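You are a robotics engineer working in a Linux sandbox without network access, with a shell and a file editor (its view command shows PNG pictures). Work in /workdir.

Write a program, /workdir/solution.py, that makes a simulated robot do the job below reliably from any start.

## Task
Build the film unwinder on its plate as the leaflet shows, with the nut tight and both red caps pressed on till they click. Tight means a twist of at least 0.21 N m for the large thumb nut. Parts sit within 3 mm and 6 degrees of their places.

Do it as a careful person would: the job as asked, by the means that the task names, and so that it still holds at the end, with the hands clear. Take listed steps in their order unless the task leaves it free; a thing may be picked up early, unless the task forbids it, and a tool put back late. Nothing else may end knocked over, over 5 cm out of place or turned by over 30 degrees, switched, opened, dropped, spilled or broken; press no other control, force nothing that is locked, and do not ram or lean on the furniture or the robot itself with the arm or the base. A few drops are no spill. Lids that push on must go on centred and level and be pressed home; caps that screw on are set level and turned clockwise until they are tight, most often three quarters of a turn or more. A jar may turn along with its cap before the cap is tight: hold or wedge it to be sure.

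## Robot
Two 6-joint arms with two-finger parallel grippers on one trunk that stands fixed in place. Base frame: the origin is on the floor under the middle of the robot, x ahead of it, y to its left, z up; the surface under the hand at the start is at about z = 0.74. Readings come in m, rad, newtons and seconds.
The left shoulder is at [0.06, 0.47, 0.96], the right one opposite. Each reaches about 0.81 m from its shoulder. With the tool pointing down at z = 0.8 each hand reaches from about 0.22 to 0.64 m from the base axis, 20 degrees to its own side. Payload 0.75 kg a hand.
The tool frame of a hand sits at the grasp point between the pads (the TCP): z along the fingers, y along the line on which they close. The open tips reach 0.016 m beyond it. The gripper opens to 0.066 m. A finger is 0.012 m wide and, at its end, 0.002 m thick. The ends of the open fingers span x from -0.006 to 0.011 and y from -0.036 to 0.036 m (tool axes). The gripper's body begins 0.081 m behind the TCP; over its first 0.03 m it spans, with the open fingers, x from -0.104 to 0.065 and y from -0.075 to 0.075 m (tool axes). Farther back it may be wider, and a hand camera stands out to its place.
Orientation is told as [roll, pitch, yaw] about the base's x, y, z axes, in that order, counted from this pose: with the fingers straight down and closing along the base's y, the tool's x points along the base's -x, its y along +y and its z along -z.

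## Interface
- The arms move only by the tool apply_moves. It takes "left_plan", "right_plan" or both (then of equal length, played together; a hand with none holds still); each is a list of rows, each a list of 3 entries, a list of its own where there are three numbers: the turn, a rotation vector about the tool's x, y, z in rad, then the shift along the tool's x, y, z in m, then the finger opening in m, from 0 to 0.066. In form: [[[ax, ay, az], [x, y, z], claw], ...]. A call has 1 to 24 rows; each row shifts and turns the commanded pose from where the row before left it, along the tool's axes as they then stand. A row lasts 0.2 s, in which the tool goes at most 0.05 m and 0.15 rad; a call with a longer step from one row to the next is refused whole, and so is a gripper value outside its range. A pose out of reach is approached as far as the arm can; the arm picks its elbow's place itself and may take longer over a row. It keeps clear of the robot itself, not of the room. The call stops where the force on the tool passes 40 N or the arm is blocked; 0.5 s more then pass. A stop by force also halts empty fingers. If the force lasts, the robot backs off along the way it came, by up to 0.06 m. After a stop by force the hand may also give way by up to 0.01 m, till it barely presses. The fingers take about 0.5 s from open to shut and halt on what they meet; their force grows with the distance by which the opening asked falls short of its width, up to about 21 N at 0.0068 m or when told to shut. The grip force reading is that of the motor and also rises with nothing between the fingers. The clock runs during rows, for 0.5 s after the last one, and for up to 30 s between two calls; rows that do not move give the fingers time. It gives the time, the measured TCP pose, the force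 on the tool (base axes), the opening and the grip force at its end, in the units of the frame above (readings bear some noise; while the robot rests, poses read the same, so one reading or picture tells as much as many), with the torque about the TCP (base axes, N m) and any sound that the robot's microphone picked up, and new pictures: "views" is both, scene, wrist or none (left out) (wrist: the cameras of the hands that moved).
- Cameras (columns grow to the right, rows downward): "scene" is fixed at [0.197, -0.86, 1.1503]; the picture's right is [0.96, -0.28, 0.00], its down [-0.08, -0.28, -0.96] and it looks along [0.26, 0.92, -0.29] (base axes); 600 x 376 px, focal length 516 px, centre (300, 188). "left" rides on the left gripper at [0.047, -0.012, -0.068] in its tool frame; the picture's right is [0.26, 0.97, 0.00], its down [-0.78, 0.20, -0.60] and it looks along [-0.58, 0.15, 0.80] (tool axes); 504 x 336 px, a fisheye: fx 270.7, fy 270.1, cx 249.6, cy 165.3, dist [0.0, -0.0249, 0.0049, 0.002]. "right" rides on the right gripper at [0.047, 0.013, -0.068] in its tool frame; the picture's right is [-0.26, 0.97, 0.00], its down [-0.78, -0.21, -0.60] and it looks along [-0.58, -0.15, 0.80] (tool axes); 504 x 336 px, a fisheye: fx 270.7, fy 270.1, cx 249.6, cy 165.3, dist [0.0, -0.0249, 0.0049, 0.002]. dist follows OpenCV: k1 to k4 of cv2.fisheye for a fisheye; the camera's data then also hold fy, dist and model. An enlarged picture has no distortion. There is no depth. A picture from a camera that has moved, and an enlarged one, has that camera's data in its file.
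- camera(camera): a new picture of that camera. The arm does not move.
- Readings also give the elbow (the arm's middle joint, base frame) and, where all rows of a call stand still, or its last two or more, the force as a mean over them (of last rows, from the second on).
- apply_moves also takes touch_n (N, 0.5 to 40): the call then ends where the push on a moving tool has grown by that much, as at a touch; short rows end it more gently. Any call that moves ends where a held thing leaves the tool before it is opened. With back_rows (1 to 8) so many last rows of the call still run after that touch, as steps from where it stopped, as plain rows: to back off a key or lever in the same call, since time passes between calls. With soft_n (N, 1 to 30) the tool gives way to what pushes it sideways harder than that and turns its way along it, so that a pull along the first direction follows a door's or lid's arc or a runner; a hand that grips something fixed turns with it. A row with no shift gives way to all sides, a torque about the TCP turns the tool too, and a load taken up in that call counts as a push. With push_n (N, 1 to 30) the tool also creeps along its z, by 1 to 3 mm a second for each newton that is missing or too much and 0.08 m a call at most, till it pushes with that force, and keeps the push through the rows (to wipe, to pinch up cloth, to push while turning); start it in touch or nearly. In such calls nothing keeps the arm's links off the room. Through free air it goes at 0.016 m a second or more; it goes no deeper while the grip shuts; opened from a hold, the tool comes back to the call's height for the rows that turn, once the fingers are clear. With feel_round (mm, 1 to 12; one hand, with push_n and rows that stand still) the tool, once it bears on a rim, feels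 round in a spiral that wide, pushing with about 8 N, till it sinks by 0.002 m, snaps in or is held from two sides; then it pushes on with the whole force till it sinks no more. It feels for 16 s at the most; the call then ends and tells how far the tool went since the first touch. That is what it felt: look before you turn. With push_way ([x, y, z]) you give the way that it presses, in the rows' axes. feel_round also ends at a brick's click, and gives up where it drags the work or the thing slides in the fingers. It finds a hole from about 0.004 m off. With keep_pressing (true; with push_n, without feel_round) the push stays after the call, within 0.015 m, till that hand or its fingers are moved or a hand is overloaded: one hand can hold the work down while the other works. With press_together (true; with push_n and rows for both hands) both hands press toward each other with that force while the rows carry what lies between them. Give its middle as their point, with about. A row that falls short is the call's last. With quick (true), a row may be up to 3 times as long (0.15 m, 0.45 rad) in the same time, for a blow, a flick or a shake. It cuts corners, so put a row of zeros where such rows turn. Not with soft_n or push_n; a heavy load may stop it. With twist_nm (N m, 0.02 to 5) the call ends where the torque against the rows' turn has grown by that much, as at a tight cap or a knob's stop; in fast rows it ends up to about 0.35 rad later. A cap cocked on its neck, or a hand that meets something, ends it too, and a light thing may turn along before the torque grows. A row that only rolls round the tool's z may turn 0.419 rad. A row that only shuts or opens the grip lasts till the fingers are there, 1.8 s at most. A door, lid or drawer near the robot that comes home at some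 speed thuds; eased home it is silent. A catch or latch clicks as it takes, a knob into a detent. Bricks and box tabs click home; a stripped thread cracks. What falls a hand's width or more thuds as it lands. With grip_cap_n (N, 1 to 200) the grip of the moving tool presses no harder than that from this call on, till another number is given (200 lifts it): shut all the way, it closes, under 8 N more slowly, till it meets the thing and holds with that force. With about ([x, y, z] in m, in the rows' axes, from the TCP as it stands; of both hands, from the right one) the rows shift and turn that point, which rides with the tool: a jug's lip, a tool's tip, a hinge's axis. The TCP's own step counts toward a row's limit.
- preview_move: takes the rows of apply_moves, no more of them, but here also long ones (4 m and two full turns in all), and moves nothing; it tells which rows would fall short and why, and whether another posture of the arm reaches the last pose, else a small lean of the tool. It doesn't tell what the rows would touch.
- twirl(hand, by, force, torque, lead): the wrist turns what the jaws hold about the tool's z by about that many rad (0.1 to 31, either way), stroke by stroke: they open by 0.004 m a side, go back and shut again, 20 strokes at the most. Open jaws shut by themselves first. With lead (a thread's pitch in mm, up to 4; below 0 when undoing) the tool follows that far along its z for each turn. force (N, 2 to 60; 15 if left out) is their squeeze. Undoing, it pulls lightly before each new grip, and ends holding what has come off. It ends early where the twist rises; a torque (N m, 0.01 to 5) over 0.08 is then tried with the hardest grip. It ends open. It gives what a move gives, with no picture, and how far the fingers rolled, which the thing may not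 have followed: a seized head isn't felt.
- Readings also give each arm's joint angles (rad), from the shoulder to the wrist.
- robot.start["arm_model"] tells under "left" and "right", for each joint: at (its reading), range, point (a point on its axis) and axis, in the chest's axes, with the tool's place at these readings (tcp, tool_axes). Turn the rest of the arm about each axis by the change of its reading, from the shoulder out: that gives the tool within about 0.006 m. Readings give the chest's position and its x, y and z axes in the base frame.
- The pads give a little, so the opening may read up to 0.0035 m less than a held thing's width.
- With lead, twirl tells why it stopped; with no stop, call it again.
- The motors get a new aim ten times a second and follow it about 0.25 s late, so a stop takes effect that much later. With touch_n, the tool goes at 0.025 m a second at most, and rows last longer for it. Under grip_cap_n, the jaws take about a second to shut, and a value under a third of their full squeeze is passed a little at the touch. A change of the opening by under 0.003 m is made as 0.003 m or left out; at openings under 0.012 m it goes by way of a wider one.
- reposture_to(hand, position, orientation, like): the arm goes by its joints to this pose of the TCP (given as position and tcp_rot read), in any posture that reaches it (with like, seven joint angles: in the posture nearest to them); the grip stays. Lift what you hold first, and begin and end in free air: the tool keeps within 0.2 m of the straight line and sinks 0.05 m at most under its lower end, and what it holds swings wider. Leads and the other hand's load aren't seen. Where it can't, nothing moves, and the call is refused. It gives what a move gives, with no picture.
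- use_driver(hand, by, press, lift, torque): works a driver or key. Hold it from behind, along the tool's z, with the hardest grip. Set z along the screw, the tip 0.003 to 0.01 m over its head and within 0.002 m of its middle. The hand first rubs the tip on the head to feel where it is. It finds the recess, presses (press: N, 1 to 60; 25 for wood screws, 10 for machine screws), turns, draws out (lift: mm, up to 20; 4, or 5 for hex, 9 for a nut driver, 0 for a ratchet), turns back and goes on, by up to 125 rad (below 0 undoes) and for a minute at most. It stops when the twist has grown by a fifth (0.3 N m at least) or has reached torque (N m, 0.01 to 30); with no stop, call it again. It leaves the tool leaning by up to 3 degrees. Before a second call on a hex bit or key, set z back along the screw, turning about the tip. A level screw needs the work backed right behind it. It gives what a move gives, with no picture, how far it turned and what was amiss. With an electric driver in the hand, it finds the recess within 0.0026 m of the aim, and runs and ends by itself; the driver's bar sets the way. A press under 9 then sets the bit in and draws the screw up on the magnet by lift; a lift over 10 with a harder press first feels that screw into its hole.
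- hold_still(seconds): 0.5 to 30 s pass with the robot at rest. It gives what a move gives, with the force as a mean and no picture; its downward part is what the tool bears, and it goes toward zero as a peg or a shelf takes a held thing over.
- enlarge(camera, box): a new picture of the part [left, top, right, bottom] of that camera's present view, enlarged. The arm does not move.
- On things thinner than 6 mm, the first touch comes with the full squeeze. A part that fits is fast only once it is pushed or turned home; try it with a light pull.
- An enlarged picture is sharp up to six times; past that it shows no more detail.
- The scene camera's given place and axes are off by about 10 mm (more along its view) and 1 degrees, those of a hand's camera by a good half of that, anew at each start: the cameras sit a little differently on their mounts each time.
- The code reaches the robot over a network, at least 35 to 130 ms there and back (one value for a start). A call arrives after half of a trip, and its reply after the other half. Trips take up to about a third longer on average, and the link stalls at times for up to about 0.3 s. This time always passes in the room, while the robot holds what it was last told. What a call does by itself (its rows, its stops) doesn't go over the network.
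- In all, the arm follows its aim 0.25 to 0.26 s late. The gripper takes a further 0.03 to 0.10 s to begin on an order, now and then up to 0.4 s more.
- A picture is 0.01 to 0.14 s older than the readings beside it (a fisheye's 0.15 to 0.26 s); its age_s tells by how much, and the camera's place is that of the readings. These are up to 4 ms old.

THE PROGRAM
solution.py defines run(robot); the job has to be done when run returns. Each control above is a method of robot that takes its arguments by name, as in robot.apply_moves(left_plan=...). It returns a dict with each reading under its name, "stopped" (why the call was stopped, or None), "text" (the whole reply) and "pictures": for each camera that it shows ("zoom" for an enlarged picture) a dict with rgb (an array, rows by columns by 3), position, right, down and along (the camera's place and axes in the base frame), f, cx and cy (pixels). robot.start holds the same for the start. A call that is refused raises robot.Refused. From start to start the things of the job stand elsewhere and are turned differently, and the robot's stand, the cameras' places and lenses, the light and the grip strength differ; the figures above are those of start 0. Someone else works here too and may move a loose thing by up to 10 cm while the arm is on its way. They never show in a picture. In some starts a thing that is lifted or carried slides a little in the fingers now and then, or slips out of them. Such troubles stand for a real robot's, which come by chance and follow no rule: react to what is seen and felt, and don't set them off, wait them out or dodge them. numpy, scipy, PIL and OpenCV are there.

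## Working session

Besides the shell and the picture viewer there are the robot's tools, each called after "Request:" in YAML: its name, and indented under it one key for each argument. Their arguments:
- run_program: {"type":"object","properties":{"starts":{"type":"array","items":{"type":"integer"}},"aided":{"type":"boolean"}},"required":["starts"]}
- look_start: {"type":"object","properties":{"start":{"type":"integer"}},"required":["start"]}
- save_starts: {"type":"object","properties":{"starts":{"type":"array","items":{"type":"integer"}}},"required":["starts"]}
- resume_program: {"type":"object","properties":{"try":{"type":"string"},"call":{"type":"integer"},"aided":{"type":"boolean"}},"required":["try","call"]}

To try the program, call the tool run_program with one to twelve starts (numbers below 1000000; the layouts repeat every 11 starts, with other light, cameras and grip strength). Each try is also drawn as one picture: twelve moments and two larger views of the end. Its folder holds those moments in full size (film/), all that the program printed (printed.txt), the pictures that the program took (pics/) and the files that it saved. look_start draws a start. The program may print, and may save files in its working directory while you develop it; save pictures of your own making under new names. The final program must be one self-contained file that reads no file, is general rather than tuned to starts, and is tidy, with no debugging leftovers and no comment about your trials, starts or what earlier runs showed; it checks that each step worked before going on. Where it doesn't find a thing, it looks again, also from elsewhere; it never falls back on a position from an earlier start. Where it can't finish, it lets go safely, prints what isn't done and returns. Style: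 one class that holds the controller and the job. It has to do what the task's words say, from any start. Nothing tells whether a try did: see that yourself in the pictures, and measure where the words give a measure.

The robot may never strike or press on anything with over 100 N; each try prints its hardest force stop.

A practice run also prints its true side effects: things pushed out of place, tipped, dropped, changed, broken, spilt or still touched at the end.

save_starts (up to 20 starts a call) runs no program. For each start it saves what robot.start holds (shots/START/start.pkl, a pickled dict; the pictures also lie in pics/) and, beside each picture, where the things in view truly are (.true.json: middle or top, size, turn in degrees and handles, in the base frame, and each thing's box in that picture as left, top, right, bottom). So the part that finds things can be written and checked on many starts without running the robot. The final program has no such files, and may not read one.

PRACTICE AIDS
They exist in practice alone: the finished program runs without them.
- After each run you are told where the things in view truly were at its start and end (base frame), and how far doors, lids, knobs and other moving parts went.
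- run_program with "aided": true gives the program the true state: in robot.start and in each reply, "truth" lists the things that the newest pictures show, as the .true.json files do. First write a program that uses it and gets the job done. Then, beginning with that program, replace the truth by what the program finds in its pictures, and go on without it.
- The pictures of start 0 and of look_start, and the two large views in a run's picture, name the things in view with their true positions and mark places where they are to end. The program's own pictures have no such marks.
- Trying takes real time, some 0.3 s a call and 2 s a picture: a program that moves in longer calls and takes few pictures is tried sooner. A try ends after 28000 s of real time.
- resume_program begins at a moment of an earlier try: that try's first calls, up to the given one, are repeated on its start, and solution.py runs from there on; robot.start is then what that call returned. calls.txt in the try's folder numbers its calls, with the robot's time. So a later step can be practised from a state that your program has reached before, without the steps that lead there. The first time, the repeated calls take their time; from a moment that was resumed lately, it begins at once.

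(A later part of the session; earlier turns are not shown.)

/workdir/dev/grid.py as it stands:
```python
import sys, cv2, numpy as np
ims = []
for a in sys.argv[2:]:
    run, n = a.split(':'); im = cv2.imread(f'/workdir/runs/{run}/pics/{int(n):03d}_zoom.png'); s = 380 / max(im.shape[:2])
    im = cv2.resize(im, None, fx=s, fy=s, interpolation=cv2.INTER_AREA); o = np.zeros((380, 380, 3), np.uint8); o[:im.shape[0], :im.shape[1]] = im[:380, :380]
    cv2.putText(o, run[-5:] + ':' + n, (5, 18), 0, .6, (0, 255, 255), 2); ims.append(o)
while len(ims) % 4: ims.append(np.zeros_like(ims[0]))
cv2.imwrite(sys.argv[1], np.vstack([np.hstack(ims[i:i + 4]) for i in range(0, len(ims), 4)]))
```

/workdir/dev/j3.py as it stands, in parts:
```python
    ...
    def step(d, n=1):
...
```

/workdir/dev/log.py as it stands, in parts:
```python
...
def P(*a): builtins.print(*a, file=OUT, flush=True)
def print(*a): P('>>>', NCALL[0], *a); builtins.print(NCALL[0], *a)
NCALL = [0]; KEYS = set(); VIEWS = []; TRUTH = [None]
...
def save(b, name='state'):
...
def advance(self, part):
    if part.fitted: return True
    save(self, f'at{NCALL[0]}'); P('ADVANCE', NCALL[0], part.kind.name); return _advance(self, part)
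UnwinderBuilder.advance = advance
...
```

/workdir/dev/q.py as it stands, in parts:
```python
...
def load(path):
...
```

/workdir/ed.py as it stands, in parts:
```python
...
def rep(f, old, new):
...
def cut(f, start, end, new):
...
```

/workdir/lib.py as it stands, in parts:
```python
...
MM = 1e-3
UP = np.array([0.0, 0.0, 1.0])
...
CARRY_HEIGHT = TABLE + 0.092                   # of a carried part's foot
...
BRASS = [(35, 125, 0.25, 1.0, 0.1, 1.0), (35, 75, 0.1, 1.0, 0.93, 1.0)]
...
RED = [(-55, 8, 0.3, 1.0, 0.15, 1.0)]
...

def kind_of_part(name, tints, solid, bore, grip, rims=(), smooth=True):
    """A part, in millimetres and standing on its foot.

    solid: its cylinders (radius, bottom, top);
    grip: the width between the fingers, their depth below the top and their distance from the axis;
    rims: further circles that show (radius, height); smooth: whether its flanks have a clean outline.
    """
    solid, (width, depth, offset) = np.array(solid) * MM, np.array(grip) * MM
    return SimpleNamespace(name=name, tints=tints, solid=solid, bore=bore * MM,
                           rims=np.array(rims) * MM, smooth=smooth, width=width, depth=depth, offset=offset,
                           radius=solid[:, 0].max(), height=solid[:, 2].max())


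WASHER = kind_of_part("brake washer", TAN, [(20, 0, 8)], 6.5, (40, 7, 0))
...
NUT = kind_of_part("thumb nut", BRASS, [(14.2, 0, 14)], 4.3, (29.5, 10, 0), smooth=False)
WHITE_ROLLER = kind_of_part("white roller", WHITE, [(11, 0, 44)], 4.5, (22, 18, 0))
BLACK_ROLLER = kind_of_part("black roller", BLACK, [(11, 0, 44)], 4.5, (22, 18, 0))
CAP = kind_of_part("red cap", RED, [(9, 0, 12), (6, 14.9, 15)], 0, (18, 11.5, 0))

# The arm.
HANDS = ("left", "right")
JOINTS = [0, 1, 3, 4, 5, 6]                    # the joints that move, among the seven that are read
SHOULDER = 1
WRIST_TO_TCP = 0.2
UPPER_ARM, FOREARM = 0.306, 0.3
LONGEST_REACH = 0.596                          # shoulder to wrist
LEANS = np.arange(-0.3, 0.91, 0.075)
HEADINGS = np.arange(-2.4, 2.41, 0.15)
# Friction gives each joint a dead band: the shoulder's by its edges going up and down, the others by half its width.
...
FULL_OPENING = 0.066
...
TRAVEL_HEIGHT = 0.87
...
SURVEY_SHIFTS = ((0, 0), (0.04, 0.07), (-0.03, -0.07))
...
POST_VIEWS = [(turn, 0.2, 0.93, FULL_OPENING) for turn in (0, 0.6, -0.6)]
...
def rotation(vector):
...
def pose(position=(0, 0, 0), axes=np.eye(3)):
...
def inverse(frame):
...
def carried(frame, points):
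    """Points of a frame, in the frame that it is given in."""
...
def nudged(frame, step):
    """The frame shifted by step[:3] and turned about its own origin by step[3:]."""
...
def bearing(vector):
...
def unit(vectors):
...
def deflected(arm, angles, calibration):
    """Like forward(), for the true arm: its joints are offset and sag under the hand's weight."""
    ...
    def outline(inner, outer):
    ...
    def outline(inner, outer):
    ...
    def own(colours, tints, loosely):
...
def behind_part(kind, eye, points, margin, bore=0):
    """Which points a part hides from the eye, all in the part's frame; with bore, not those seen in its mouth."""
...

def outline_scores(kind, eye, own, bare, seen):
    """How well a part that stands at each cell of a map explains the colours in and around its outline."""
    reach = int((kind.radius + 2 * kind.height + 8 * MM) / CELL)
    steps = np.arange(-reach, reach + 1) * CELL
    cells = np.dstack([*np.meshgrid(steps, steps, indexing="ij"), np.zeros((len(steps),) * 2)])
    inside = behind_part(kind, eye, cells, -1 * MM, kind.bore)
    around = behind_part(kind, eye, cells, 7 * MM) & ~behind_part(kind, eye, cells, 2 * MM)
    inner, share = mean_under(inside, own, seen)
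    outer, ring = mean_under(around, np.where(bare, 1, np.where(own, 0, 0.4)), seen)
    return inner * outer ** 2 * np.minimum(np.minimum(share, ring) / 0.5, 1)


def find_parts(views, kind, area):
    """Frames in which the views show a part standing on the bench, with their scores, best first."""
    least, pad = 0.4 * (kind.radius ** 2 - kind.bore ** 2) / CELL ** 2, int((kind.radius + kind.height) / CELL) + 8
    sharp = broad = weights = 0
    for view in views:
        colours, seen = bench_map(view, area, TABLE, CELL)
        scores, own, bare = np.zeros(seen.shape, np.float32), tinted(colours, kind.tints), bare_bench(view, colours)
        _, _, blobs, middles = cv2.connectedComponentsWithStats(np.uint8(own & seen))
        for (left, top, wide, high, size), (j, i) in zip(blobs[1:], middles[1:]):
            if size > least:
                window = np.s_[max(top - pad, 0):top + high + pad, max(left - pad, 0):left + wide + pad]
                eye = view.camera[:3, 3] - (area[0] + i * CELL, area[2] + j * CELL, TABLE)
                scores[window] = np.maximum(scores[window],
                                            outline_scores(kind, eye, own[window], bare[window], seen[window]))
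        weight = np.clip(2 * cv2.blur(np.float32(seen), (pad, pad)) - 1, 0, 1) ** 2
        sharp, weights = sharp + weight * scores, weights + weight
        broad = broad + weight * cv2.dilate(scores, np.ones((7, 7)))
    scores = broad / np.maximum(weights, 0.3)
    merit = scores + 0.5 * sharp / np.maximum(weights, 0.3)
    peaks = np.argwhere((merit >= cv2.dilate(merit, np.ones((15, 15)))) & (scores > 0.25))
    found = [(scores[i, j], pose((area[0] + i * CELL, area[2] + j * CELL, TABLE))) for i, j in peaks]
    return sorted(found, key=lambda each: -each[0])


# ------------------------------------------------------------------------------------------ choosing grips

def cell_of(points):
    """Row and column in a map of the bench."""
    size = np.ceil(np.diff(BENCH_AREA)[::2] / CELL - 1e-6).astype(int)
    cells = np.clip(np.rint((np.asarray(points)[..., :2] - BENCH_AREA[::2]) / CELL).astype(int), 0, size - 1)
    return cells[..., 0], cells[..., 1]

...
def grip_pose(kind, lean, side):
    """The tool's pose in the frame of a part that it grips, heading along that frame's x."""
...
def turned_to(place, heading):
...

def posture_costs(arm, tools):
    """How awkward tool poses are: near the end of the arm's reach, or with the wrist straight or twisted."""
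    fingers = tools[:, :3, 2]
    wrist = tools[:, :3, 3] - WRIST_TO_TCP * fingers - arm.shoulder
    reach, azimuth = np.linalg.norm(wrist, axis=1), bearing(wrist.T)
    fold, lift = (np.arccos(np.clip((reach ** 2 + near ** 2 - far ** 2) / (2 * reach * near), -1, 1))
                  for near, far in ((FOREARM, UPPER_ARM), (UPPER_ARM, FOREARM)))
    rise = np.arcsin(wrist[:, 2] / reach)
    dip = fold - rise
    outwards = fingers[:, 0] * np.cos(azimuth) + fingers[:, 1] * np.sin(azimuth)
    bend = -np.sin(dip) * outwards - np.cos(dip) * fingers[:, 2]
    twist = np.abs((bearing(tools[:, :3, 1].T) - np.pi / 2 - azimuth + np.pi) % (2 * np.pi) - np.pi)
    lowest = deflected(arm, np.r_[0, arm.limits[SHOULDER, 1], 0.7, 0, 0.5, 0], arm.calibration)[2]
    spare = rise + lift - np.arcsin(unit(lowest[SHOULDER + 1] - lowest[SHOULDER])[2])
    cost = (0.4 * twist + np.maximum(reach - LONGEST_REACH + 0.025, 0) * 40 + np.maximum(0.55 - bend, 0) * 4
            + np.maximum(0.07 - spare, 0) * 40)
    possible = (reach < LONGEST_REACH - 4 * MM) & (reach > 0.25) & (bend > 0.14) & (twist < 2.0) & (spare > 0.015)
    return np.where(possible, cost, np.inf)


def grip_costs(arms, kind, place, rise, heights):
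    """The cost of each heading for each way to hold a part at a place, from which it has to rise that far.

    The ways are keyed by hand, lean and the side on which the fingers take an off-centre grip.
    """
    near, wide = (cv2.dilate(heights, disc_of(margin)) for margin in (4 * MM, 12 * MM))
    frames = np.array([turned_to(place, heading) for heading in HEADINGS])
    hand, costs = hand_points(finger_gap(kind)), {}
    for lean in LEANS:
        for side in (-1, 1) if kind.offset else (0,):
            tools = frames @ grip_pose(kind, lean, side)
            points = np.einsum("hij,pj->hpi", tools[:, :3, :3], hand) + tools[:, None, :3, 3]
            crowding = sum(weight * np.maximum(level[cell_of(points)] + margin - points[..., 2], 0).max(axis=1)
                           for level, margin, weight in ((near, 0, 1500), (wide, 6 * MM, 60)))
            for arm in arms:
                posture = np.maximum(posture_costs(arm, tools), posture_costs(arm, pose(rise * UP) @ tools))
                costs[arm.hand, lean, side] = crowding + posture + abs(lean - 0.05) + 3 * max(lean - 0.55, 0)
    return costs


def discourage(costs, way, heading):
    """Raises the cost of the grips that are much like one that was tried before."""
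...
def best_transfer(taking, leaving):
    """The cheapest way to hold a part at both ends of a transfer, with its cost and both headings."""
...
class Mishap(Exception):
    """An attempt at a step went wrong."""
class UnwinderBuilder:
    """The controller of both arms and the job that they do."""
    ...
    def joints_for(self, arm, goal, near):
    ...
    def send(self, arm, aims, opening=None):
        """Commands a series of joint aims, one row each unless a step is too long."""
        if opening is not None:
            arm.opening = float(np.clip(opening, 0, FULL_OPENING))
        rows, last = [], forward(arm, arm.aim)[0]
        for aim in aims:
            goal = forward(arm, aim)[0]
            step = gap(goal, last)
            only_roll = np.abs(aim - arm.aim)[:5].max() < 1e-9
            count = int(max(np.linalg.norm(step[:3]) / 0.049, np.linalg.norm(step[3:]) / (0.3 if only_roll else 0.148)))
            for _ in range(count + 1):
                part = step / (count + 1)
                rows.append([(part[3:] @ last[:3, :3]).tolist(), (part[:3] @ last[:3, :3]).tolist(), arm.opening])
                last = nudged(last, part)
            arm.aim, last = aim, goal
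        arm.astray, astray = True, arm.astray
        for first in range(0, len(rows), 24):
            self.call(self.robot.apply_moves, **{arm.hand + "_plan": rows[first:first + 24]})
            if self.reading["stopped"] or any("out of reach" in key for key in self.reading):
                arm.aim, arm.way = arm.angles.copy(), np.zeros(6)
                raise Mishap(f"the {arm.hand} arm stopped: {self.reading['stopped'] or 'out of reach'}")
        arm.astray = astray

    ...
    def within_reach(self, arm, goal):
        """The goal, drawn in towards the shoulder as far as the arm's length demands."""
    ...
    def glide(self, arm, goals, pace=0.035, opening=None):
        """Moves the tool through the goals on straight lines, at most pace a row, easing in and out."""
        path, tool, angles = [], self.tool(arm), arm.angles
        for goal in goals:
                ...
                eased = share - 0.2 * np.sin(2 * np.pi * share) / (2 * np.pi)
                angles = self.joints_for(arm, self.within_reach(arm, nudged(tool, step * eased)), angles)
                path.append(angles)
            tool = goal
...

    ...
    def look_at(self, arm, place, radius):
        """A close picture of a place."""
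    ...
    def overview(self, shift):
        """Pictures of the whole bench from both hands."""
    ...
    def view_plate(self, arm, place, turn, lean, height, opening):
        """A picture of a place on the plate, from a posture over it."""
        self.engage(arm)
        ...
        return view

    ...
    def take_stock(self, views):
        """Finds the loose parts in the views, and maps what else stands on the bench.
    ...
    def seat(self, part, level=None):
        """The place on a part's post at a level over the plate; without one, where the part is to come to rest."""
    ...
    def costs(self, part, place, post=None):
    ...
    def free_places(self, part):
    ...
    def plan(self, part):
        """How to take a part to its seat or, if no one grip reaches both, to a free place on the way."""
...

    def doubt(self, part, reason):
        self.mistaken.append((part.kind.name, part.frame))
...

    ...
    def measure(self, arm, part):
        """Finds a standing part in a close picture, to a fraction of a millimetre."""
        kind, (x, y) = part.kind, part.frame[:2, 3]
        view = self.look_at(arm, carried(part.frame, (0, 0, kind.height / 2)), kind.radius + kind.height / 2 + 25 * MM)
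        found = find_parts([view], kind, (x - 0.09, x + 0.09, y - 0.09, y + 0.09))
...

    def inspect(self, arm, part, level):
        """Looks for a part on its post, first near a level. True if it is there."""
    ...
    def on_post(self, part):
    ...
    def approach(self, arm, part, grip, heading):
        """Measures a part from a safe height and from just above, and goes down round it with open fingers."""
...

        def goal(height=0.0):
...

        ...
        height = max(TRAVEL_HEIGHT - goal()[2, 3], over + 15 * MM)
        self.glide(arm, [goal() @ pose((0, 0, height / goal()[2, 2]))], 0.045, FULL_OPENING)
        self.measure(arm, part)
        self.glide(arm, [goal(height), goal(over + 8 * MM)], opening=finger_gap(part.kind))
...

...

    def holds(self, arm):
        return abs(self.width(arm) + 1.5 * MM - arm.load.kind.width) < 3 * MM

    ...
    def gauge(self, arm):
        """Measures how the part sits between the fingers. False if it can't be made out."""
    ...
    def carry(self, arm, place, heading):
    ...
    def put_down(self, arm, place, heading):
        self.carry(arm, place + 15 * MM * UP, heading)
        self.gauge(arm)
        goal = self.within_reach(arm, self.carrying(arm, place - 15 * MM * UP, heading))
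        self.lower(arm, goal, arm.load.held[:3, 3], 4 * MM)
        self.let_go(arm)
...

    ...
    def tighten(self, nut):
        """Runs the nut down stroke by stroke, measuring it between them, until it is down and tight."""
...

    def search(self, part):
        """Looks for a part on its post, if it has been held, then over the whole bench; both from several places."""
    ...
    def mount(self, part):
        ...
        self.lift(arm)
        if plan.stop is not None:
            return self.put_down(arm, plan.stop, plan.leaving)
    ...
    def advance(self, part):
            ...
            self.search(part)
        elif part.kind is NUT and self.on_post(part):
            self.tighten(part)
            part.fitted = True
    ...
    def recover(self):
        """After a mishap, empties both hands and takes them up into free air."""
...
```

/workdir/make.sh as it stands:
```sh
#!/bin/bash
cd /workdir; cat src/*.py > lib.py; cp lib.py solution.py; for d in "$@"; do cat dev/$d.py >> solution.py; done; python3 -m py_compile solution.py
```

```bash
cd /workdir; cat dev/q.py; cat > dev/bend.py <<'EOF'
import sys; sys.path.insert(0,'/workdir/dev')
from q import *
np.set_printoptions(precision=2, suppress=True, linewidth=200)
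b = load('053_start96005/at670.pkl'); arm = b.arms['left']; part = b.parts[-1]
print(arm.limits.T)
grip = grip_pose(CAP, 0.9, 0)
a = turned_to(np.r_[part.frame[:2, 3], CARRY_HEIGHT], -1.2) @ grip
z = turned_to(np.r_[b.seat(part)[:2], CARRY_HEIGHT], 0.0) @ grip
b.follow = lambda arm, path, *k: [print(p) for p in path] if SHOW else setattr(arm, 'angles', path[-1])
SHOW = False; b.glide(arm, [a]); SHOW = True; b.glide(arm, [z])
EOF
python3 dev/bend.py
```

```text
import sys, pickle; sys.path.insert(0, '/workdir')
from lib import *
np.set_printoptions(linewidth=200, suppress=True, precision=3)
K = {k.name: k for k in (WASHER, HUB, ROLL, DISC, NUT, WHITE_ROLLER, BLACK_ROLLER, CAP)}
def load(path):
    b = UnwinderBuilder.__new__(UnwinderBuilder); vars(b).update(pickle.load(open('/workdir/runs/' + path, 'rb')))
    for p in b.parts: p.kind = K[p.kind.name]
    return b
[[-3.05 -1.82  0.03 -3.05 -1.83 -3.05]
 [ 3.05  1.22  3.11  3.05  2.2   3.05]]
[ 0.53  0.9   1.1   0.99  0.58 -1.3 ]
[ 0.58  0.87  1.16  0.97  0.47 -1.2 ]
[ 0.64  0.85  1.19  0.86  0.36 -1.02]
[ 0.71  0.85  1.2   0.56  0.25 -0.63]
[ 0.79  0.86  1.18 -0.1   0.23  0.13]
[ 0.87  0.88  1.13 -0.62  0.32  0.75]
[ 0.94  0.94  1.03 -0.79  0.47  1.01]
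[ 1.01  1.01  0.87 -0.83  0.64  1.13]
[ 1.07  1.13  0.63 -0.81  0.84  1.15]
[ 1.12  1.17  0.55 -0.84  0.97  1.24]
[ 1.16  1.17  0.55 -0.87  1.07  1.34]
[ 1.2   1.17  0.55 -0.89  1.15  1.42]
[ 1.23  1.17  0.55 -0.9   1.24  1.48]
```

```bash
cd /workdir; cat > dev/bend.py <<'EOF'
import sys; sys.path.insert(0,'/workdir/dev')
from q import *
np.set_printoptions(precision=2, suppress=True, linewidth=200)
for f, t, l in (('029_start606/at651.pkl', -1.2, 0.0), ('053_start96005/at670.pkl', 0.0, -1.05), ('053_start96005/at670.pkl', -1.2, -1.05)):
    b = load(f); arm = b.arms['left']; part = b.parts[-1]; print(f, part.frame[:2, 3], b.seat(part))
    grip = grip_pose(CAP, 0.9, 0)
    a = turned_to(np.r_[part.frame[:2, 3], CARRY_HEIGHT], t) @ grip
    z = turned_to(np.r_[b.seat(part)[:2], CARRY_HEIGHT], l) @ grip
    b.follow = lambda arm, path, *k: [print(p) for p in path] if SHOW else setattr(arm, 'angles', path[-1])
    SHOW = False; b.glide(arm, [a]); SHOW = True; b.glide(arm, [z])
EOF
python3 dev/bend.py; python3 dev/grid.py v/a.png 052_start96005:590 052_start96005:592 052_start96005:624 052_start96005:629 052_start96005:635 052_start96005:663 052_start96005:677 052_start96005:681
```

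```text
029_start606/at651.pkl [0.63 0.08] [ 0.5  -0.02  0.79]
[ 0.45  0.93  1.04  0.99  0.64 -1.32]
[ 0.49  0.88  1.14  1.    0.53 -1.28]
[ 0.53  0.84  1.21  0.99  0.41 -1.2 ]
[ 0.59  0.81  1.28  0.91  0.29 -1.05]
[ 0.65  0.78  1.32  0.59  0.18 -0.63]
[ 0.71  0.77  1.35 -0.38  0.15  0.43]
[ 0.78  0.77  1.35 -0.95  0.25  1.1 ]
[ 0.84  0.78  1.33 -1.07  0.38  1.33]
[ 0.9   0.81  1.28 -1.09  0.51  1.43]
[ 0.95  0.84  1.22 -1.07  0.64  1.49]
[ 0.99  0.87  1.15 -1.04  0.75  1.53]
[ 1.02  0.91  1.07 -1.01  0.86  1.56]
[ 1.06  0.96  0.97 -0.98  0.97  1.57]
053_start96005/at670.pkl [0.61 0.06] [ 0.45 -0.17  0.79]
[ 0.83  0.95  0.99 -0.96  0.74  1.37]
[ 0.85  0.94  1.02 -0.96  0.68  1.34]
[ 0.87  0.93  1.05 -0.95  0.62  1.29]
[ 0.9   0.92  1.06 -0.92  0.56  1.22]
[ 0.92  0.92  1.06 -0.86  0.49  1.11]
[ 0.94  0.93  1.04 -0.76  0.43  0.96]
[ 0.96  0.94  1.01 -0.61  0.39  0.75]
[ 0.97  0.97  0.96 -0.41  0.37  0.52]
[ 0.99  1.    0.9  -0.22  0.38  0.28]
[ 1.    1.03  0.83 -0.05  0.4   0.08]
[ 1.01  1.08  0.75  0.08  0.45 -0.09]
053_start96005/at670.pkl [0.61 0.06] [ 0.45 -0.17  0.79]
[ 0.52  0.92  1.06  0.99  0.65 -1.33]
[ 0.57  0.91  1.08  0.98  0.59 -1.29]
[ 0.62  0.9   1.1   0.96  0.54 -1.23]
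[ 0.68  0.9   1.09  0.91  0.48 -1.14]
[ 0.75  0.91  1.08  0.82  0.43 -1.  ]
[ 0.81  0.93  1.04  0.69  0.39 -0.82]
[ 0.87  0.96  0.98  0.52  0.38 -0.61]
[ 0.92  0.99  0.92  0.35  0.38 -0.41]
[ 0.97  1.03  0.84  0.2   0.41 -0.23]
[ 1.01  1.08  0.75  0.08  0.45 -0.09]
```

View /workdir/v/a.png

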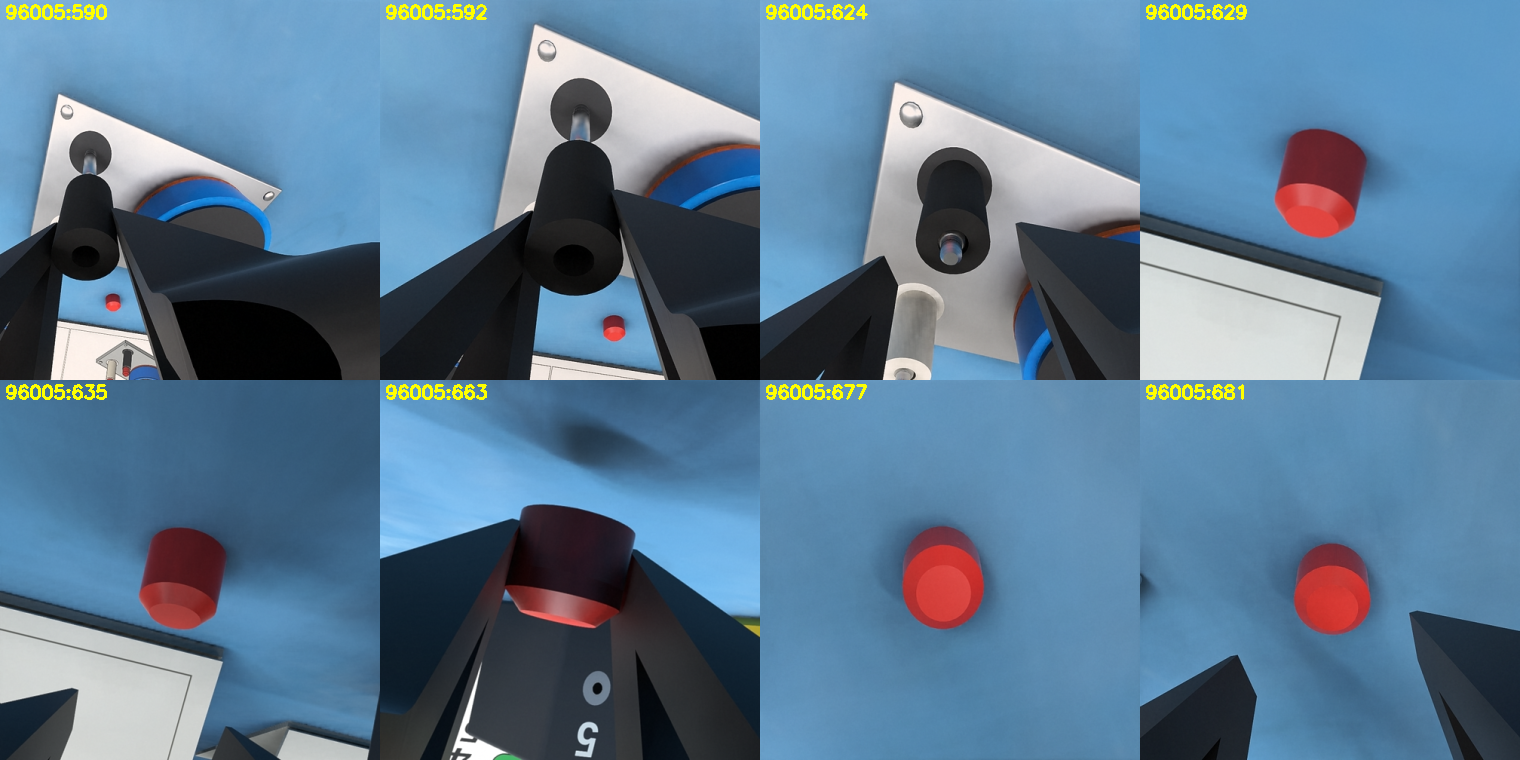

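```bash
cd /workdir; cat ed.py; cat > dev/bend.py <<'EOF'
import sys; sys.path.insert(0,'/workdir/dev')
from q import *
np.set_printoptions(precision=2, suppress=True, linewidth=200)
b = load('053_start96005/at670.pkl'); arm = b.arms['left']; part = b.parts[-1]; part.post = b.parts[-2].post; b.parts[-2].frame = None
part.tries = []; plan = b.plan(part); print(plan)
grip = grip_pose(CAP, plan.way[1], 0)
rows = [(b.costs(part, place)[plan.way], place) for place in b.free_places(part)]
row, place = min(rows, key=lambda each: each[0].min()); print(place, HEADINGS[row.argmin()], row.min())
for t in (plan.taking, -1.2, 0.0):
  for to, l in ((b.seat(part) if plan.stop is None else plan.stop, plan.leaving), (place, HEADINGS[row.argmin()])):
    a = turned_to(np.r_[part.frame[:2, 3], CARRY_HEIGHT], t) @ grip
    z = turned_to(np.r_[to[:2], CARRY_HEIGHT], l) @ grip
    b.follow = lambda arm, path, *k: print(t, to, l, 'least q5 %.2f' % min(p[4] for p in path), 'max step %.2f' % np.abs(np.diff(path, axis=0)).max()) if SHOW else setattr(arm, 'angles', path[-1])
    SHOW = False; b.glide(arm, [a]); SHOW = True; b.glide(arm, [z])
EOF
python3 dev/bend.py; cat dev/reg.py
```

```text
"""Helper for edits: rep(file, old, new) insists on exactly one match; cut(file, start, end, new) replaces a span."""
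def rep(f, old, new):
    p = f'/workdir/src/{f}.py' if '/' not in f else f; s = open(p).read(); assert s.count(old) == 1, (f, s.count(old), old); open(p, 'w').write(s.replace(old, new))
def cut(f, start, end, new):
    p = f'/workdir/src/{f}.py' if '/' not in f else f; s = open(p).read(); assert s.count(start) == 1, (f, s.count(start), start)
    i = s.index(start); j = s.index(end, i + 1) if end else len(s); open(p, 'w').write(s[:i] + new + s[j:])
namespace(way=('left', np.float64(0.9000000000000001), 0), cost=np.float64(12.045775093958126), taking=np.float64(-1.3322676295501878e-15), leaving=np.float64(-2.4), stop=array([ 0.31, -0.04,  0.74]))
[0.39 0.02 0.74] 0.4499999999999984 2.725131773641792
-1.3322676295501878e-15 [ 0.31 -0.04  0.74] -2.4 least q5 -1.29 max step 1.01
-1.3322676295501878e-15 [0.39 0.02 0.74] 0.4499999999999984 least q5 0.85 max step 0.10
-1.2 [ 0.31 -0.04  0.74] -2.4 least q5 0.74 max step 0.07
-1.2 [0.39 0.02 0.74] 0.4499999999999984 least q5 0.10 max step 2.13
0.0 [ 0.31 -0.04  0.74] -2.4 least q5 -1.29 max step 1.01
0.0 [0.39 0.02 0.74] 0.4499999999999984 least q5 0.85 max step 0.10
"""python3 dev/reg.py [wb] : refits all stored tasks, lists the weak ones"""
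import sys, glob, time; sys.path.insert(0,'/workdir/dev')
from show import *
from multiprocessing import Pool
np.set_printoptions(linewidth=200, suppress=True, precision=1)
REF = np.array([.655, 1, 1.26]) * 140
def prep(v):
    v.image = np.float32(v.image)
    if not getattr(v, 'balanced', False): v.image = np.float32(np.minimum(v.image * REF / 140 * v.bench[1] / v.bench, 255))
    return v
def refit(v):
    t = v.task; kind = K[t['kind']]
    def hidden(points):
        h = behind_fingers(v, points)
        foot = np.r_[t['seat'][:2], .7485]; h |= behind_cylinder(v.camera[:3, 3] - foot, points - foot, 4.5 * MM, 0, .054 if 'roller' in kind.name or 'cap' in kind.name else .065)
        for n, f in t['others']:
            to = inverse(f); h |= behind_part(K[n], carried(to, v.camera[:3, 3]), carried(to, points), 1.5 * MM)
        return h
    fits = []
    for g, reach in [(g, reach) for g in t['guesses'][:(9 if t['held'] else 3)] for reach in (t['span'], 0)]:
        fits.append(fit_part(v, kind, g, t['spread'], reach, hidden))
        if fits[-1].share > .83: break
    return max(fits, key=lambda e: e.share * min(e.count, 60))
def one(f):
    cv2.setNumThreads(1); out = []
    for v in pickle.load(open(f, 'rb')):
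        fit = refit(prep(v)); t = v.task
        out.append((v.run, v.call, t['kind'], 'held' if t['held'] else 'post' if t['span'] < .006 else 'bench', fit.share, fit.count, gap(fit.frame, t['guesses'][0]) * 1e3, gap(fit.frame, v.fit[2]) * 1e3))
    return out
if __name__ == '__main__':
    t0 = time.time(); R = sum(Pool(2).map(one, sorted(glob.glob('/workdir/reg/*.pkl'))), [])
    for k in K:
        print(k.ljust(13), ' | '.join(m + ' ' + ' '.join('%2d' % round(100 * s) for s in np.percentile([r[4] for r in R if r[2] == k and r[3] == m] or [0], (0, 10, 30, 50))) for m in ('bench', 'held', 'post')))
    for r in R:
        if r[4] < .72 or r[5] < 40 or np.linalg.norm(r[7][:3]) > 1: print(r[0], r[1], r[2], r[3], '%.2f %d' % r[4:6], r[6][:5], 'vs old', r[7][:5])
    print('%.0f s' % (time.time() - t0))
```

```bash
cd /workdir; diff -r src bak/src_044 && echo "src = 044"; cat > /tmp/e1.py <<'EOF'
import sys; sys.path.insert(0, '/workdir')
from ed import *
# ---- wrist kept bent on the way
cut('e_plan', 'def posture_costs(arm, tools):', 'def grip_costs', '''def postures(arm, tools):
    """The arm's shape at tool poses: where the wrist is, how the fingers stand to the forearm, and the upper arm."""
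    fingers = tools[..., :3, 2]
    wrist = tools[..., :3, 3] - WRIST_TO_TCP * fingers - arm.shoulder
    reach, azimuth = np.linalg.norm(wrist, axis=-1), bearing(wrist.T)
    fold, lift = (np.arccos(np.clip((reach ** 2 + near ** 2 - far ** 2) / (2 * reach * near), -1, 1))
                  for near, far in ((FOREARM, UPPER_ARM), (UPPER_ARM, FOREARM)))
    rise = np.arcsin(wrist[..., 2] / reach)
    dip, outwards = fold - rise, fingers[..., 0] * np.cos(azimuth) + fingers[..., 1] * np.sin(azimuth)
    return SimpleNamespace(reach=reach, azimuth=azimuth, elevation=rise + lift,
                           bend=-np.sin(dip) * outwards - np.cos(dip) * fingers[..., 2],
                           along=np.cos(dip) * outwards - np.sin(dip) * fingers[..., 2])


def with_bent_wrist(arm, tool):
    """The tool pose, leaning less where the wrist would come near to straight."""
    shape = postures(arm, tool)
    across = np.array([0, 0, 0, -np.sin(shape.azimuth), np.cos(shape.azimuth), 0])
    return nudged(tool, max(LEAST_BEND - shape.bend, 0) * across)


def posture_costs(arm, tools):
    """How awkward tool poses are: near the end of the arm's reach, or with the wrist straight or twisted."""
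    shape = postures(arm, tools)
    twist = np.abs((bearing(tools[:, :3, 1].T) - np.pi / 2 - shape.azimuth + np.pi) % (2 * np.pi) - np.pi)
    lowest = deflected(arm, np.r_[0, arm.limits[SHOULDER, 1], 0.7, 0, 0.5, 0], arm.calibration)[2]
    spare = shape.elevation - np.arcsin(unit(lowest[SHOULDER + 1] - lowest[SHOULDER])[2])
    cost = (0.4 * twist + np.maximum(shape.reach - LONGEST_REACH + 0.025, 0) * 40
            + np.maximum(0.55 - shape.bend, 0) * 4 + np.maximum(0.07 - spare, 0) * 40)
    possible = ((shape.reach < LONGEST_REACH - 4 * MM) & (shape.reach > 0.25) & (spare > 0.015)
                & (shape.bend > LEAST_BEND) & (shape.along > np.cos(SHARPEST_BEND)) & (twist < 2.0))
    return np.where(possible, cost, np.inf)


''')
rep('a_head', 'LEANS = np.arange(-0.3, 0.91, 0.075)\n', '''LEAST_BEND, SHARPEST_BEND = 0.14, 2.05         # of the wrist
LEANS = np.arange(-0.675, 0.91, 0.075)
TILTING = LEANS[[-2, 0]]                       # from one of these leans to the other, a held part makes a quarter turn
''')
rep('f_ctrl', '''                angles = self.joints_for(arm, self.within_reach(arm, nudged(tool, step * eased)), angles)
''', '''                on_the_way = with_bent_wrist(arm, nudged(tool, step * eased))
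                angles = self.joints_for(arm, self.within_reach(arm, on_the_way), angles)
''')
rep('f_ctrl', '''            only_roll = np.abs(aim - arm.aim)[:5].max() < 1e-9
            count = int(max(np.linalg.norm(step[:3]) / 0.049, np.linalg.norm(step[3:]) / (0.3 if only_roll else 0.148)))
''', '''            count = int(max(np.linalg.norm(step[:3]) / 0.049, np.linalg.norm(step[3:]) / 0.148,
                            np.abs(aim - arm.aim).max() / 0.3))
''')
EOF
grep -n "only_roll" src/*.py; grep -n "view_plate\|POST_VIEWS\|PLATE_VIEWS" src/*.py dev/*.py | cut -c1-150
```

```text
src = 044
src/f_ctrl.py:96:            only_roll = np.abs(aim - arm.aim)[:5].max() < 1e-9
src/f_ctrl.py:97:            count = int(max(np.linalg.norm(step[:3]) / 0.049, np.linalg.norm(step[3:]) / (0.3 if only_roll else 0.148)))
src/a_head.py:97:PLATE_VIEWS = [(0, 0, 0.95, 0.066), (0.5, 0.3, 0.9, 0.05), (0, 0.5, 0.88, 0.04), (-0.5, 0.15, 0.92, 0.066),
src/a_head.py:99:POST_VIEWS = [(turn, 0.2, 0.93, FULL_OPENING) for turn in (0, 0.6, -0.6)]
src/g_job.py:66:            view = self.view_plate(arm, guess[:3, 3], *PLATE_VIEWS[0])
src/g_job.py:76:    def view_plate(self, arm, place, turn, lean, height, opening):
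src/g_job.py:89:        for posture in PLATE_VIEWS + PLATE_VIEWS:
src/g_job.py:90:            view = self.view_plate(arm, self.plate[:3, 3], *posture)
src/g_job.py:93:            if len(views) == len(PLATE_VIEWS):
src/i_fast.py:86:        for posture in POST_VIEWS if part.held is not None else ():
src/i_fast.py:87:            self.view_plate(arm, self.seat(part, 0), *posture)
dev/seek.py:7:    for posture in POST_VIEWS:
dev/seek.py:8:        self.view_plate(arm, self.seat(part, 0), *posture)
```

```bash
cd /workdir; cat >> /tmp/e1.py <<'EOF'
# ---- toppled parts
rep('a_head', '''def kind_of_part(name, tints, solid, bore, grip, rims=(), smooth=True):
    """A part, in millimetres and standing on its foot.

    solid: its cylinders (radius, bottom, top);
    grip: the width between the fingers, their depth below the top and their distance from the axis;
    rims: further circles that show (radius, height); smooth: whether its flanks have a clean outline.
    """
    solid, (width, depth, offset) = np.array(solid) * MM, np.array(grip) * MM
    return SimpleNamespace(name=name, tints=tints, solid=solid, bore=bore * MM,
                           rims=np.array(rims) * MM, smooth=smooth, width=width, depth=depth, offset=offset,
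                           radius=solid[:, 0].max(), height=solid[:, 2].max())
''', '''UPRIGHT, LYING, UPTURNED = 0, 1, 2             # a part's stance, in quarter turns from standing on its foot


def kind_of_part(name, tints, solid, bore, grip, rims=(), smooth=True, stance=UPRIGHT):
    """A part as it rests on the bench, in millimetres.

    solid: its cylinders (radius, bottom, top);
    grip: the width between the fingers, their depth below the top and their distance from the axis;
    rims: further circles that show (radius, height); smooth: whether its flanks have a clean outline.
    """
    solid, (width, depth, offset) = np.array(solid) * MM, np.array(grip) * MM
    return SimpleNamespace(name=name, tints=tints, solid=solid, bore=bore * MM, stance=stance,
                           rims=np.array(rims) * MM, smooth=smooth, width=width, depth=depth, offset=offset,
                           radius=solid[:, 0].max(), height=solid[:, 2].max())


def lying(kind):
    """A stand-in for a part that lies on its side: as tall as the part is wide, and held by its middle."""
    width = kind.width / MM
    return kind_of_part(kind.name, kind.tints, [(kind.radius / MM, 0, width)], 0, (width, width / 2 + 6, 0),
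                        stance=LYING)
''')
rep('a_head', '''CAP = kind_of_part("red cap", RED, [(9, 0, 12), (6, 14.9, 15)], 0, (18, 11.5, 0))
''', '''CAP = kind_of_part("red cap", RED, [(9, 0, 12), (6, 14.9, 15)], 0, (18, 11.5, 0))
# The parts that are narrow enough to topple in a fall, in each stance that looks different.
STANCES = {kind.name: [kind, lying(kind)] for kind in (WASHER, NUT, WHITE_ROLLER, BLACK_ROLLER, CAP)}
STANCES[NUT.name].append(kind_of_part(NUT.name, BRASS, [(14.2, 0, 14)], 7, (29.5, 11, 0), (), False, UPTURNED))
STANCES[CAP.name].append(kind_of_part(CAP.name, RED, [(9, 3, 15)], 4, (18, 11.5, 0), stance=UPTURNED))
''')
rep('a_head', '''POST_VIEWS = [(turn, 0.2, 0.93, FULL_OPENING) for turn in (0, 0.6, -0.6)]
''', '''POST_VIEWS = [(turn, 0.2, 0.93, FULL_OPENING) for turn in (0, 0.6, -0.6)]
BENCH_VIEW = (0, 0.25, 0.88, FULL_OPENING)
''')
import re
for f in ('g_job', 'i_fast'):
    p = f'/workdir/src/{f}.py'; s = open(p).read(); open(p, 'w').write(s.replace('view_plate', 'view_place'))
rep('g_job', 'A picture of a place on the plate, from a posture over it.', 'A picture of a place, from a posture over it.')
rep('d_maps', '''def outline_scores(kind, eye, own, bare, seen):
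    """How well a part that stands at each cell of a map explains the colours in and around its outline."""''',
'''def outline_scores(kind, resting, eye, own, bare, seen):
    """How well a part that rests at each cell of a map explains the colours in and around its outline."""''')
rep('d_maps', '''    inside = behind_part(kind, eye, cells, -1 * MM, kind.bore)
''', '''    eye, cells = carried(inverse(resting), eye), carried(inverse(resting), cells)
    inside = behind_part(kind, eye, cells, -1 * MM, kind.bore)
''')
rep('d_maps', '''def find_parts(views, kind, area):
    """Frames in which the views show a part standing on the bench, with their scores, best first."""''',
'''def find_parts(views, kind, area, resting=np.eye(4)):
    """Places at which the views show a part on the bench, as frames with their scores, best first.

    resting: the part's own frame in such a frame, if it does not stand.
    """''')
rep('d_maps', '''                scores[window] = np.maximum(scores[window],
                                            outline_scores(kind, eye, own[window], bare[window], seen[window]))
''', '''                scores[window] = np.maximum(
                    scores[window], outline_scores(kind, resting, eye, own[window], bare[window], seen[window]))
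''')
rep('d_maps', '''    return sorted(found, key=lambda each: -each[0])
''', '''    return sorted(found, key=lambda each: -each[0])


def find_lying(view, kind, area):
    """The best score for a part that lies on its side, and a frame under its middle with x along its axis."""
    on_side = pose((kind.height / 2, 0, kind.width / 2), rotation([0, -np.pi / 2, 0]))
    found = [(score, turned_to(frame[:3, 3], heading)) for heading in np.arange(0, np.pi, 0.1)
             for score, frame in find_parts([view], kind, area, turned_to((0, 0, 0), heading) @ on_side)]
    return max(found, key=lambda each: each[0], default=(0, None))
''')
rep('h_hand', '''    def doubt(self, part, reason):''', '''    def plan_righting(self, part):
        """How to take a toppled part to a free place and a heading at which the hand has room to tilt it."""
        taking, plans = self.costs(part, part.frame[:3, 3]), []
        for row in taking.values() if part.kind.stance == LYING else ():
            row[np.abs(np.sin(HEADINGS - bearing(part.frame[:3, 0]))) > 0.08] = np.inf
        for tried in part.tries:
            discourage(taking, tried.way, tried.taking)
        for stop in self.free_places(part):
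            costs = self.costs(part, stop)
            plans.append(best_transfer(taking, {way: row + sum(costs[way[0], lean, 0] for lean in TILTING)
                                                for way, row in costs.items()}))
            plans[-1].stop = stop
        if not any(np.isfinite(plan.cost) for plan in plans):
            self.doubt(part, "lies out of reach")
        return min(plans, key=lambda plan: plan.cost)

    def doubt(self, part, reason):''')
rep('h_hand', '''        self.glide(arm, [goal() @ pose((0, 0, height / goal()[2, 2]))], 0.045, FULL_OPENING)
        self.measure(arm, part)''', '''        self.glide(arm, [goal() @ pose((0, 0, height / goal()[2, 2]))], 0.045, FULL_OPENING)
        self.measure(arm, part)''')
rep('h_hand', '''        """Finds a standing part in a close picture, to a fraction of a millimetre."""
        kind, (x, y) = part.kind, part.frame[:2, 3]
''', '''        """Finds a standing part in a close picture, to a fraction of a millimetre; a toppled one needs less care."""
        if part.kind.stance != UPRIGHT:
            return
        kind, (x, y) = part.kind, part.frame[:2, 3]
''')
rep('h_hand', '''        self.carry(arm, place + 15 * MM * UP, heading)
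        self.gauge(arm)
''', '''        self.carry(arm, place + 15 * MM * UP, heading)
        if arm.load.kind.stance == UPRIGHT:
            self.gauge(arm)
''')
rep('h_hand', '''    def holds(self, arm):''', '''    def take(self, part, way, heading):
        """Picks a part up. Gives the arm that holds it."""
        hand, lean, side = way
        arm, grip = self.arms[hand], grip_pose(part.kind, lean, side)
        self.approach(arm, part, grip, heading)
        self.grip(arm, part, grip, heading)
        self.lift(arm)
        return arm

    def holds(self, arm):''')
cut('i_fast', '    def search(self, part):', '        if plan.stop is not None:', '''    def nearest_arm(self, place):
        return min(self.arms.values(), key=lambda arm: np.linalg.norm(place - arm.shoulder))

    def search(self, part):
        """Looks for a part on its post, if it has been held, then over the whole bench; both from several places."""
        arm = self.nearest_arm(self.seat(part))
        if part.kind.stance != UPRIGHT:
            part.kind = STANCES[part.kind.name][UPRIGHT]
        for posture in POST_VIEWS if part.held is not None else ():
            self.view_place(arm, self.seat(part, 0), *posture)
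            if self.inspect(arm, part, part.level):
                return
        self.searches += 1
        self.take_stock(self.overview(SURVEY_SHIFTS[self.searches % len(SURVEY_SHIFTS)]))
        if part.frame is None:
            raise Mishap(f"the {part.kind.name} was not found")
        if part.held is not None and part.kind.name in STANCES:
            self.examine(self.nearest_arm(part.frame[:3, 3]), part)

    def examine(self, arm, part):
        """Looks from above at a part that may have toppled, and finds its place and its stance."""
        place = part.frame[:3, 3]
        self.view_place(arm, place, *BENCH_VIEW)
        view = self.look_at(arm, place + part.kind.height / 2 * UP, 0.06)
        area = np.repeat(place[:2], 2) + (-0.05, 0.05, -0.05, 0.05)
        kind, part.frame = find_stance(view, STANCES[part.kind.name], area)
        part.kind = kind

    def stand_up(self, part):
        """Takes a toppled part to a free place, and there tilts it by a quarter turn at a time until it stands."""
        plan = self.plan_righting(part)
        part.tries.append(plan)
        arm = self.take(part, plan.way, plan.taking)
        self.put_down(arm, plan.stop, plan.leaving)
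        for kind in STANCES[part.kind.name][part.kind.stance - 1::-1]:
            self.take(part, (arm.hand, TILTING[0], 0), plan.leaving)
            part.kind, part.held = kind, inverse(grip_pose(kind, TILTING[1], 0))
            self.put_down(arm, plan.stop, plan.leaving)
        self.examine(arm, part)

    def mount(self, part):
        """Takes a part to its post, or to a free place on the way there."""
        plan = self.plan(part)
        part.tries.append(plan)
        arm = self.take(part, plan.way, plan.taking)
''')
rep('i_fast', '''        elif part.kind is NUT and self.on_post(part):
            self.tighten(part)''', '''        elif part.kind.stance != UPRIGHT:
            self.stand_up(part)
        elif part.kind is NUT and self.on_post(part):
            self.tighten(part)''')
rep('d_maps', '''    return max(found, key=lambda each: each[0], default=(0, None))
''', '''    return max(found, key=lambda each: each[0], default=(0, None))


def find_stance(view, stances, area):
    """Which of a part's stances a picture shows, and in which frame."""
    found = find_parts([view], stances[UPRIGHT], area)
    score, frame = find_lying(view, stances[UPRIGHT], area)
    if found and found[0][0] >= score:
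        return stances[UPRIGHT], found[0][1]
    return stances[LYING], frame
''')
EOF
python3 /tmp/e1.py && ./make.sh && python3 dev/bend.py; ls runs/053_start96001/*.pkl; grep -n "ADVANCE" runs/053_start96001/log.txt
```

```text
namespace(way=('left', np.float64(0.899999999999999), 0), cost=np.float64(12.04577509395812), taking=np.float64(-1.3322676295501878e-15), leaving=np.float64(-2.4), stop=array([ 0.31, -0.04,  0.74]))
[0.39 0.02 0.74] 0.4499999999999984 2.7251317736417944
-1.3322676295501878e-15 [ 0.31 -0.04  0.74] -2.4 least q5 0.25 max step 0.47
-1.3322676295501878e-15 [0.39 0.02 0.74] 0.4499999999999984 least q5 0.85 max step 0.10
-1.2 [ 0.31 -0.04  0.74] -2.4 least q5 0.74 max step 0.07
-1.2 [0.39 0.02 0.74] 0.4499999999999984 least q5 0.24 max step 0.69
0.0 [ 0.31 -0.04  0.74] -2.4 least q5 0.25 max step 0.47
0.0 [0.39 0.02 0.74] 0.4499999999999984 least q5 0.85 max step 0.10
runs/053_start96001/at105.pkl
runs/053_start96001/at162.pkl
runs/053_start96001/at221.pkl
runs/053_start96001/at271.pkl
runs/053_start96001/at320.pkl
runs/053_start96001/at467.pkl
runs/053_start96001/at48.pkl
runs/053_start96001/at527.pkl
runs/053_start96001/at591.pkl
runs/053_start96001/at642.pkl
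runs/053_start96001/at688.pkl
runs/053_start96001/views.pkl
34:ADVANCE 48 brake washer
115:ADVANCE 105 brake washer
116:ADVANCE 105 roll hub
197:ADVANCE 162 roll hub
198:ADVANCE 162 film roll
265:ADVANCE 221 film roll
266:ADVANCE 221 clamp disc
331:ADVANCE 271 clamp disc
332:ADVANCE 271 thumb nut
391:ADVANCE 320 thumb nut
588:ADVANCE 467 white roller
673:ADVANCE 527 white roller
674:ADVANCE 527 black roller
746:ADVANCE 591 black roller
747:ADVANCE 591 red cap
805:ADVANCE 642 red cap
806:ADVANCE 642 red cap
859:ADVANCE 688 red cap
```

```bash
cd /workdir; cat > dev/topple.py <<'EOF'


def shots(self, arm, part):
    for turn, lean in ((0, .25), (1.0, .25), (-1.0, .1)):
        place = part.frame[:3, 3]
        self.view_place(arm, place, turn, lean, .88, FULL_OPENING)
        v = self.look_at(arm, place + part.kind.height / 2 * UP, 0.06); v.shot = (part.kind.name, part.kind.stance, place.copy()); P('SHOT', NCALL[0], v.shot)
def topple(self, part, quarters, pictures=True):
    plan = self.plan_righting(part); P('righting', plan); part.tries.append(plan)
    arm = self.take(part, plan.way, plan.taking); self.put_down(arm, plan.stop, plan.leaving)
    if pictures: shots(self, arm, part)
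    for q in range(1, quarters + 1):
        self.take(part, (arm.hand, TILTING[0], 0), plan.leaving)
        kind = STANCES[part.kind.name][q]; part.kind, part.held = kind, inverse(grip_pose(kind, TILTING[1], 0))
        self.put_down(arm, plan.stop, plan.leaving)
        if pictures: shots(self, arm, part)
    self.rise(arm, TRAVEL_HEIGHT); save(self, f'at{NCALL[0]}'); P('TOPPLED', NCALL[0])
EOF
cat > dev/t1.py <<'EOF'
def build(self):
    for index, q in ((4, 2), (7, 2), (6, 1), (5, 1)):
        try: topple(self, self.parts[index], q)
        except Mishap as m: print('mishap', m); self.recover()
UnwinderBuilder.build = build
EOF
echo 053_start96001/at271.pkl > dev/resume.txt; ./make.sh log topple t1
```

```text
(no output)
```

Request:
resume_program:
  try: "053_start96001"
  call: 271

```text
start 96001: the program ran to its end; ended at 801 s after 461 calls; force stops 0; side effects: none; picture: runs/054_start96001/film.png
truly, at the start (base frame, m): brake washer middle [0.214, -0.134, 0.744], turned -169.0 degrees; roll hub middle [0.311, -0.288, 0.756], turned -145.0 degrees; guard film roll middle [0.315, 0.017, 0.755], turned -127.0 degrees; clamp disc middle [0.318, -0.136, 0.747], turned -34.0 degrees; black guide roller middle [0.594, -0.138, 0.762], turned 55.0 degrees; white guide roller middle [0.431, -0.008, 0.762], turned -2.0 degrees; large thumb nut middle [0.601, -0.224, 0.747], turned -117.0 degrees; red end cap middle [0.556, -0.323, 0.747], turned -91.0 degrees; red end cap middle [0.595, -0.346, 0.747], turned 45.0 degrees; red tape gun middle [0.409, -0.471, 0.769], turned 10.0 degrees; yellow lead middle [0.326, 0.129, 0.743]; yellow plug middle [0.451, 0.107, 0.746], turned 90.0 degrees; blue lead middle [0.326, 0.217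, 0.743]; yellow plug middle [0.451, 0.151, 0.746], turned 90.0 degrees; blue plug middle [0.451, 0.195, 0.746], turned 90.0 degrees; brown carton left top flap middle [0.43, -0.635, 0.748], turned to 0.0 degrees (shut 90.0, open 0.0)
truly, at the end (base frame, m): 
truly, parts that move: brown carton left top flap turns from 90 (shut) to 0 (open) degrees: 0 at the start, 0 to 0 on the way, 0 at the end
```

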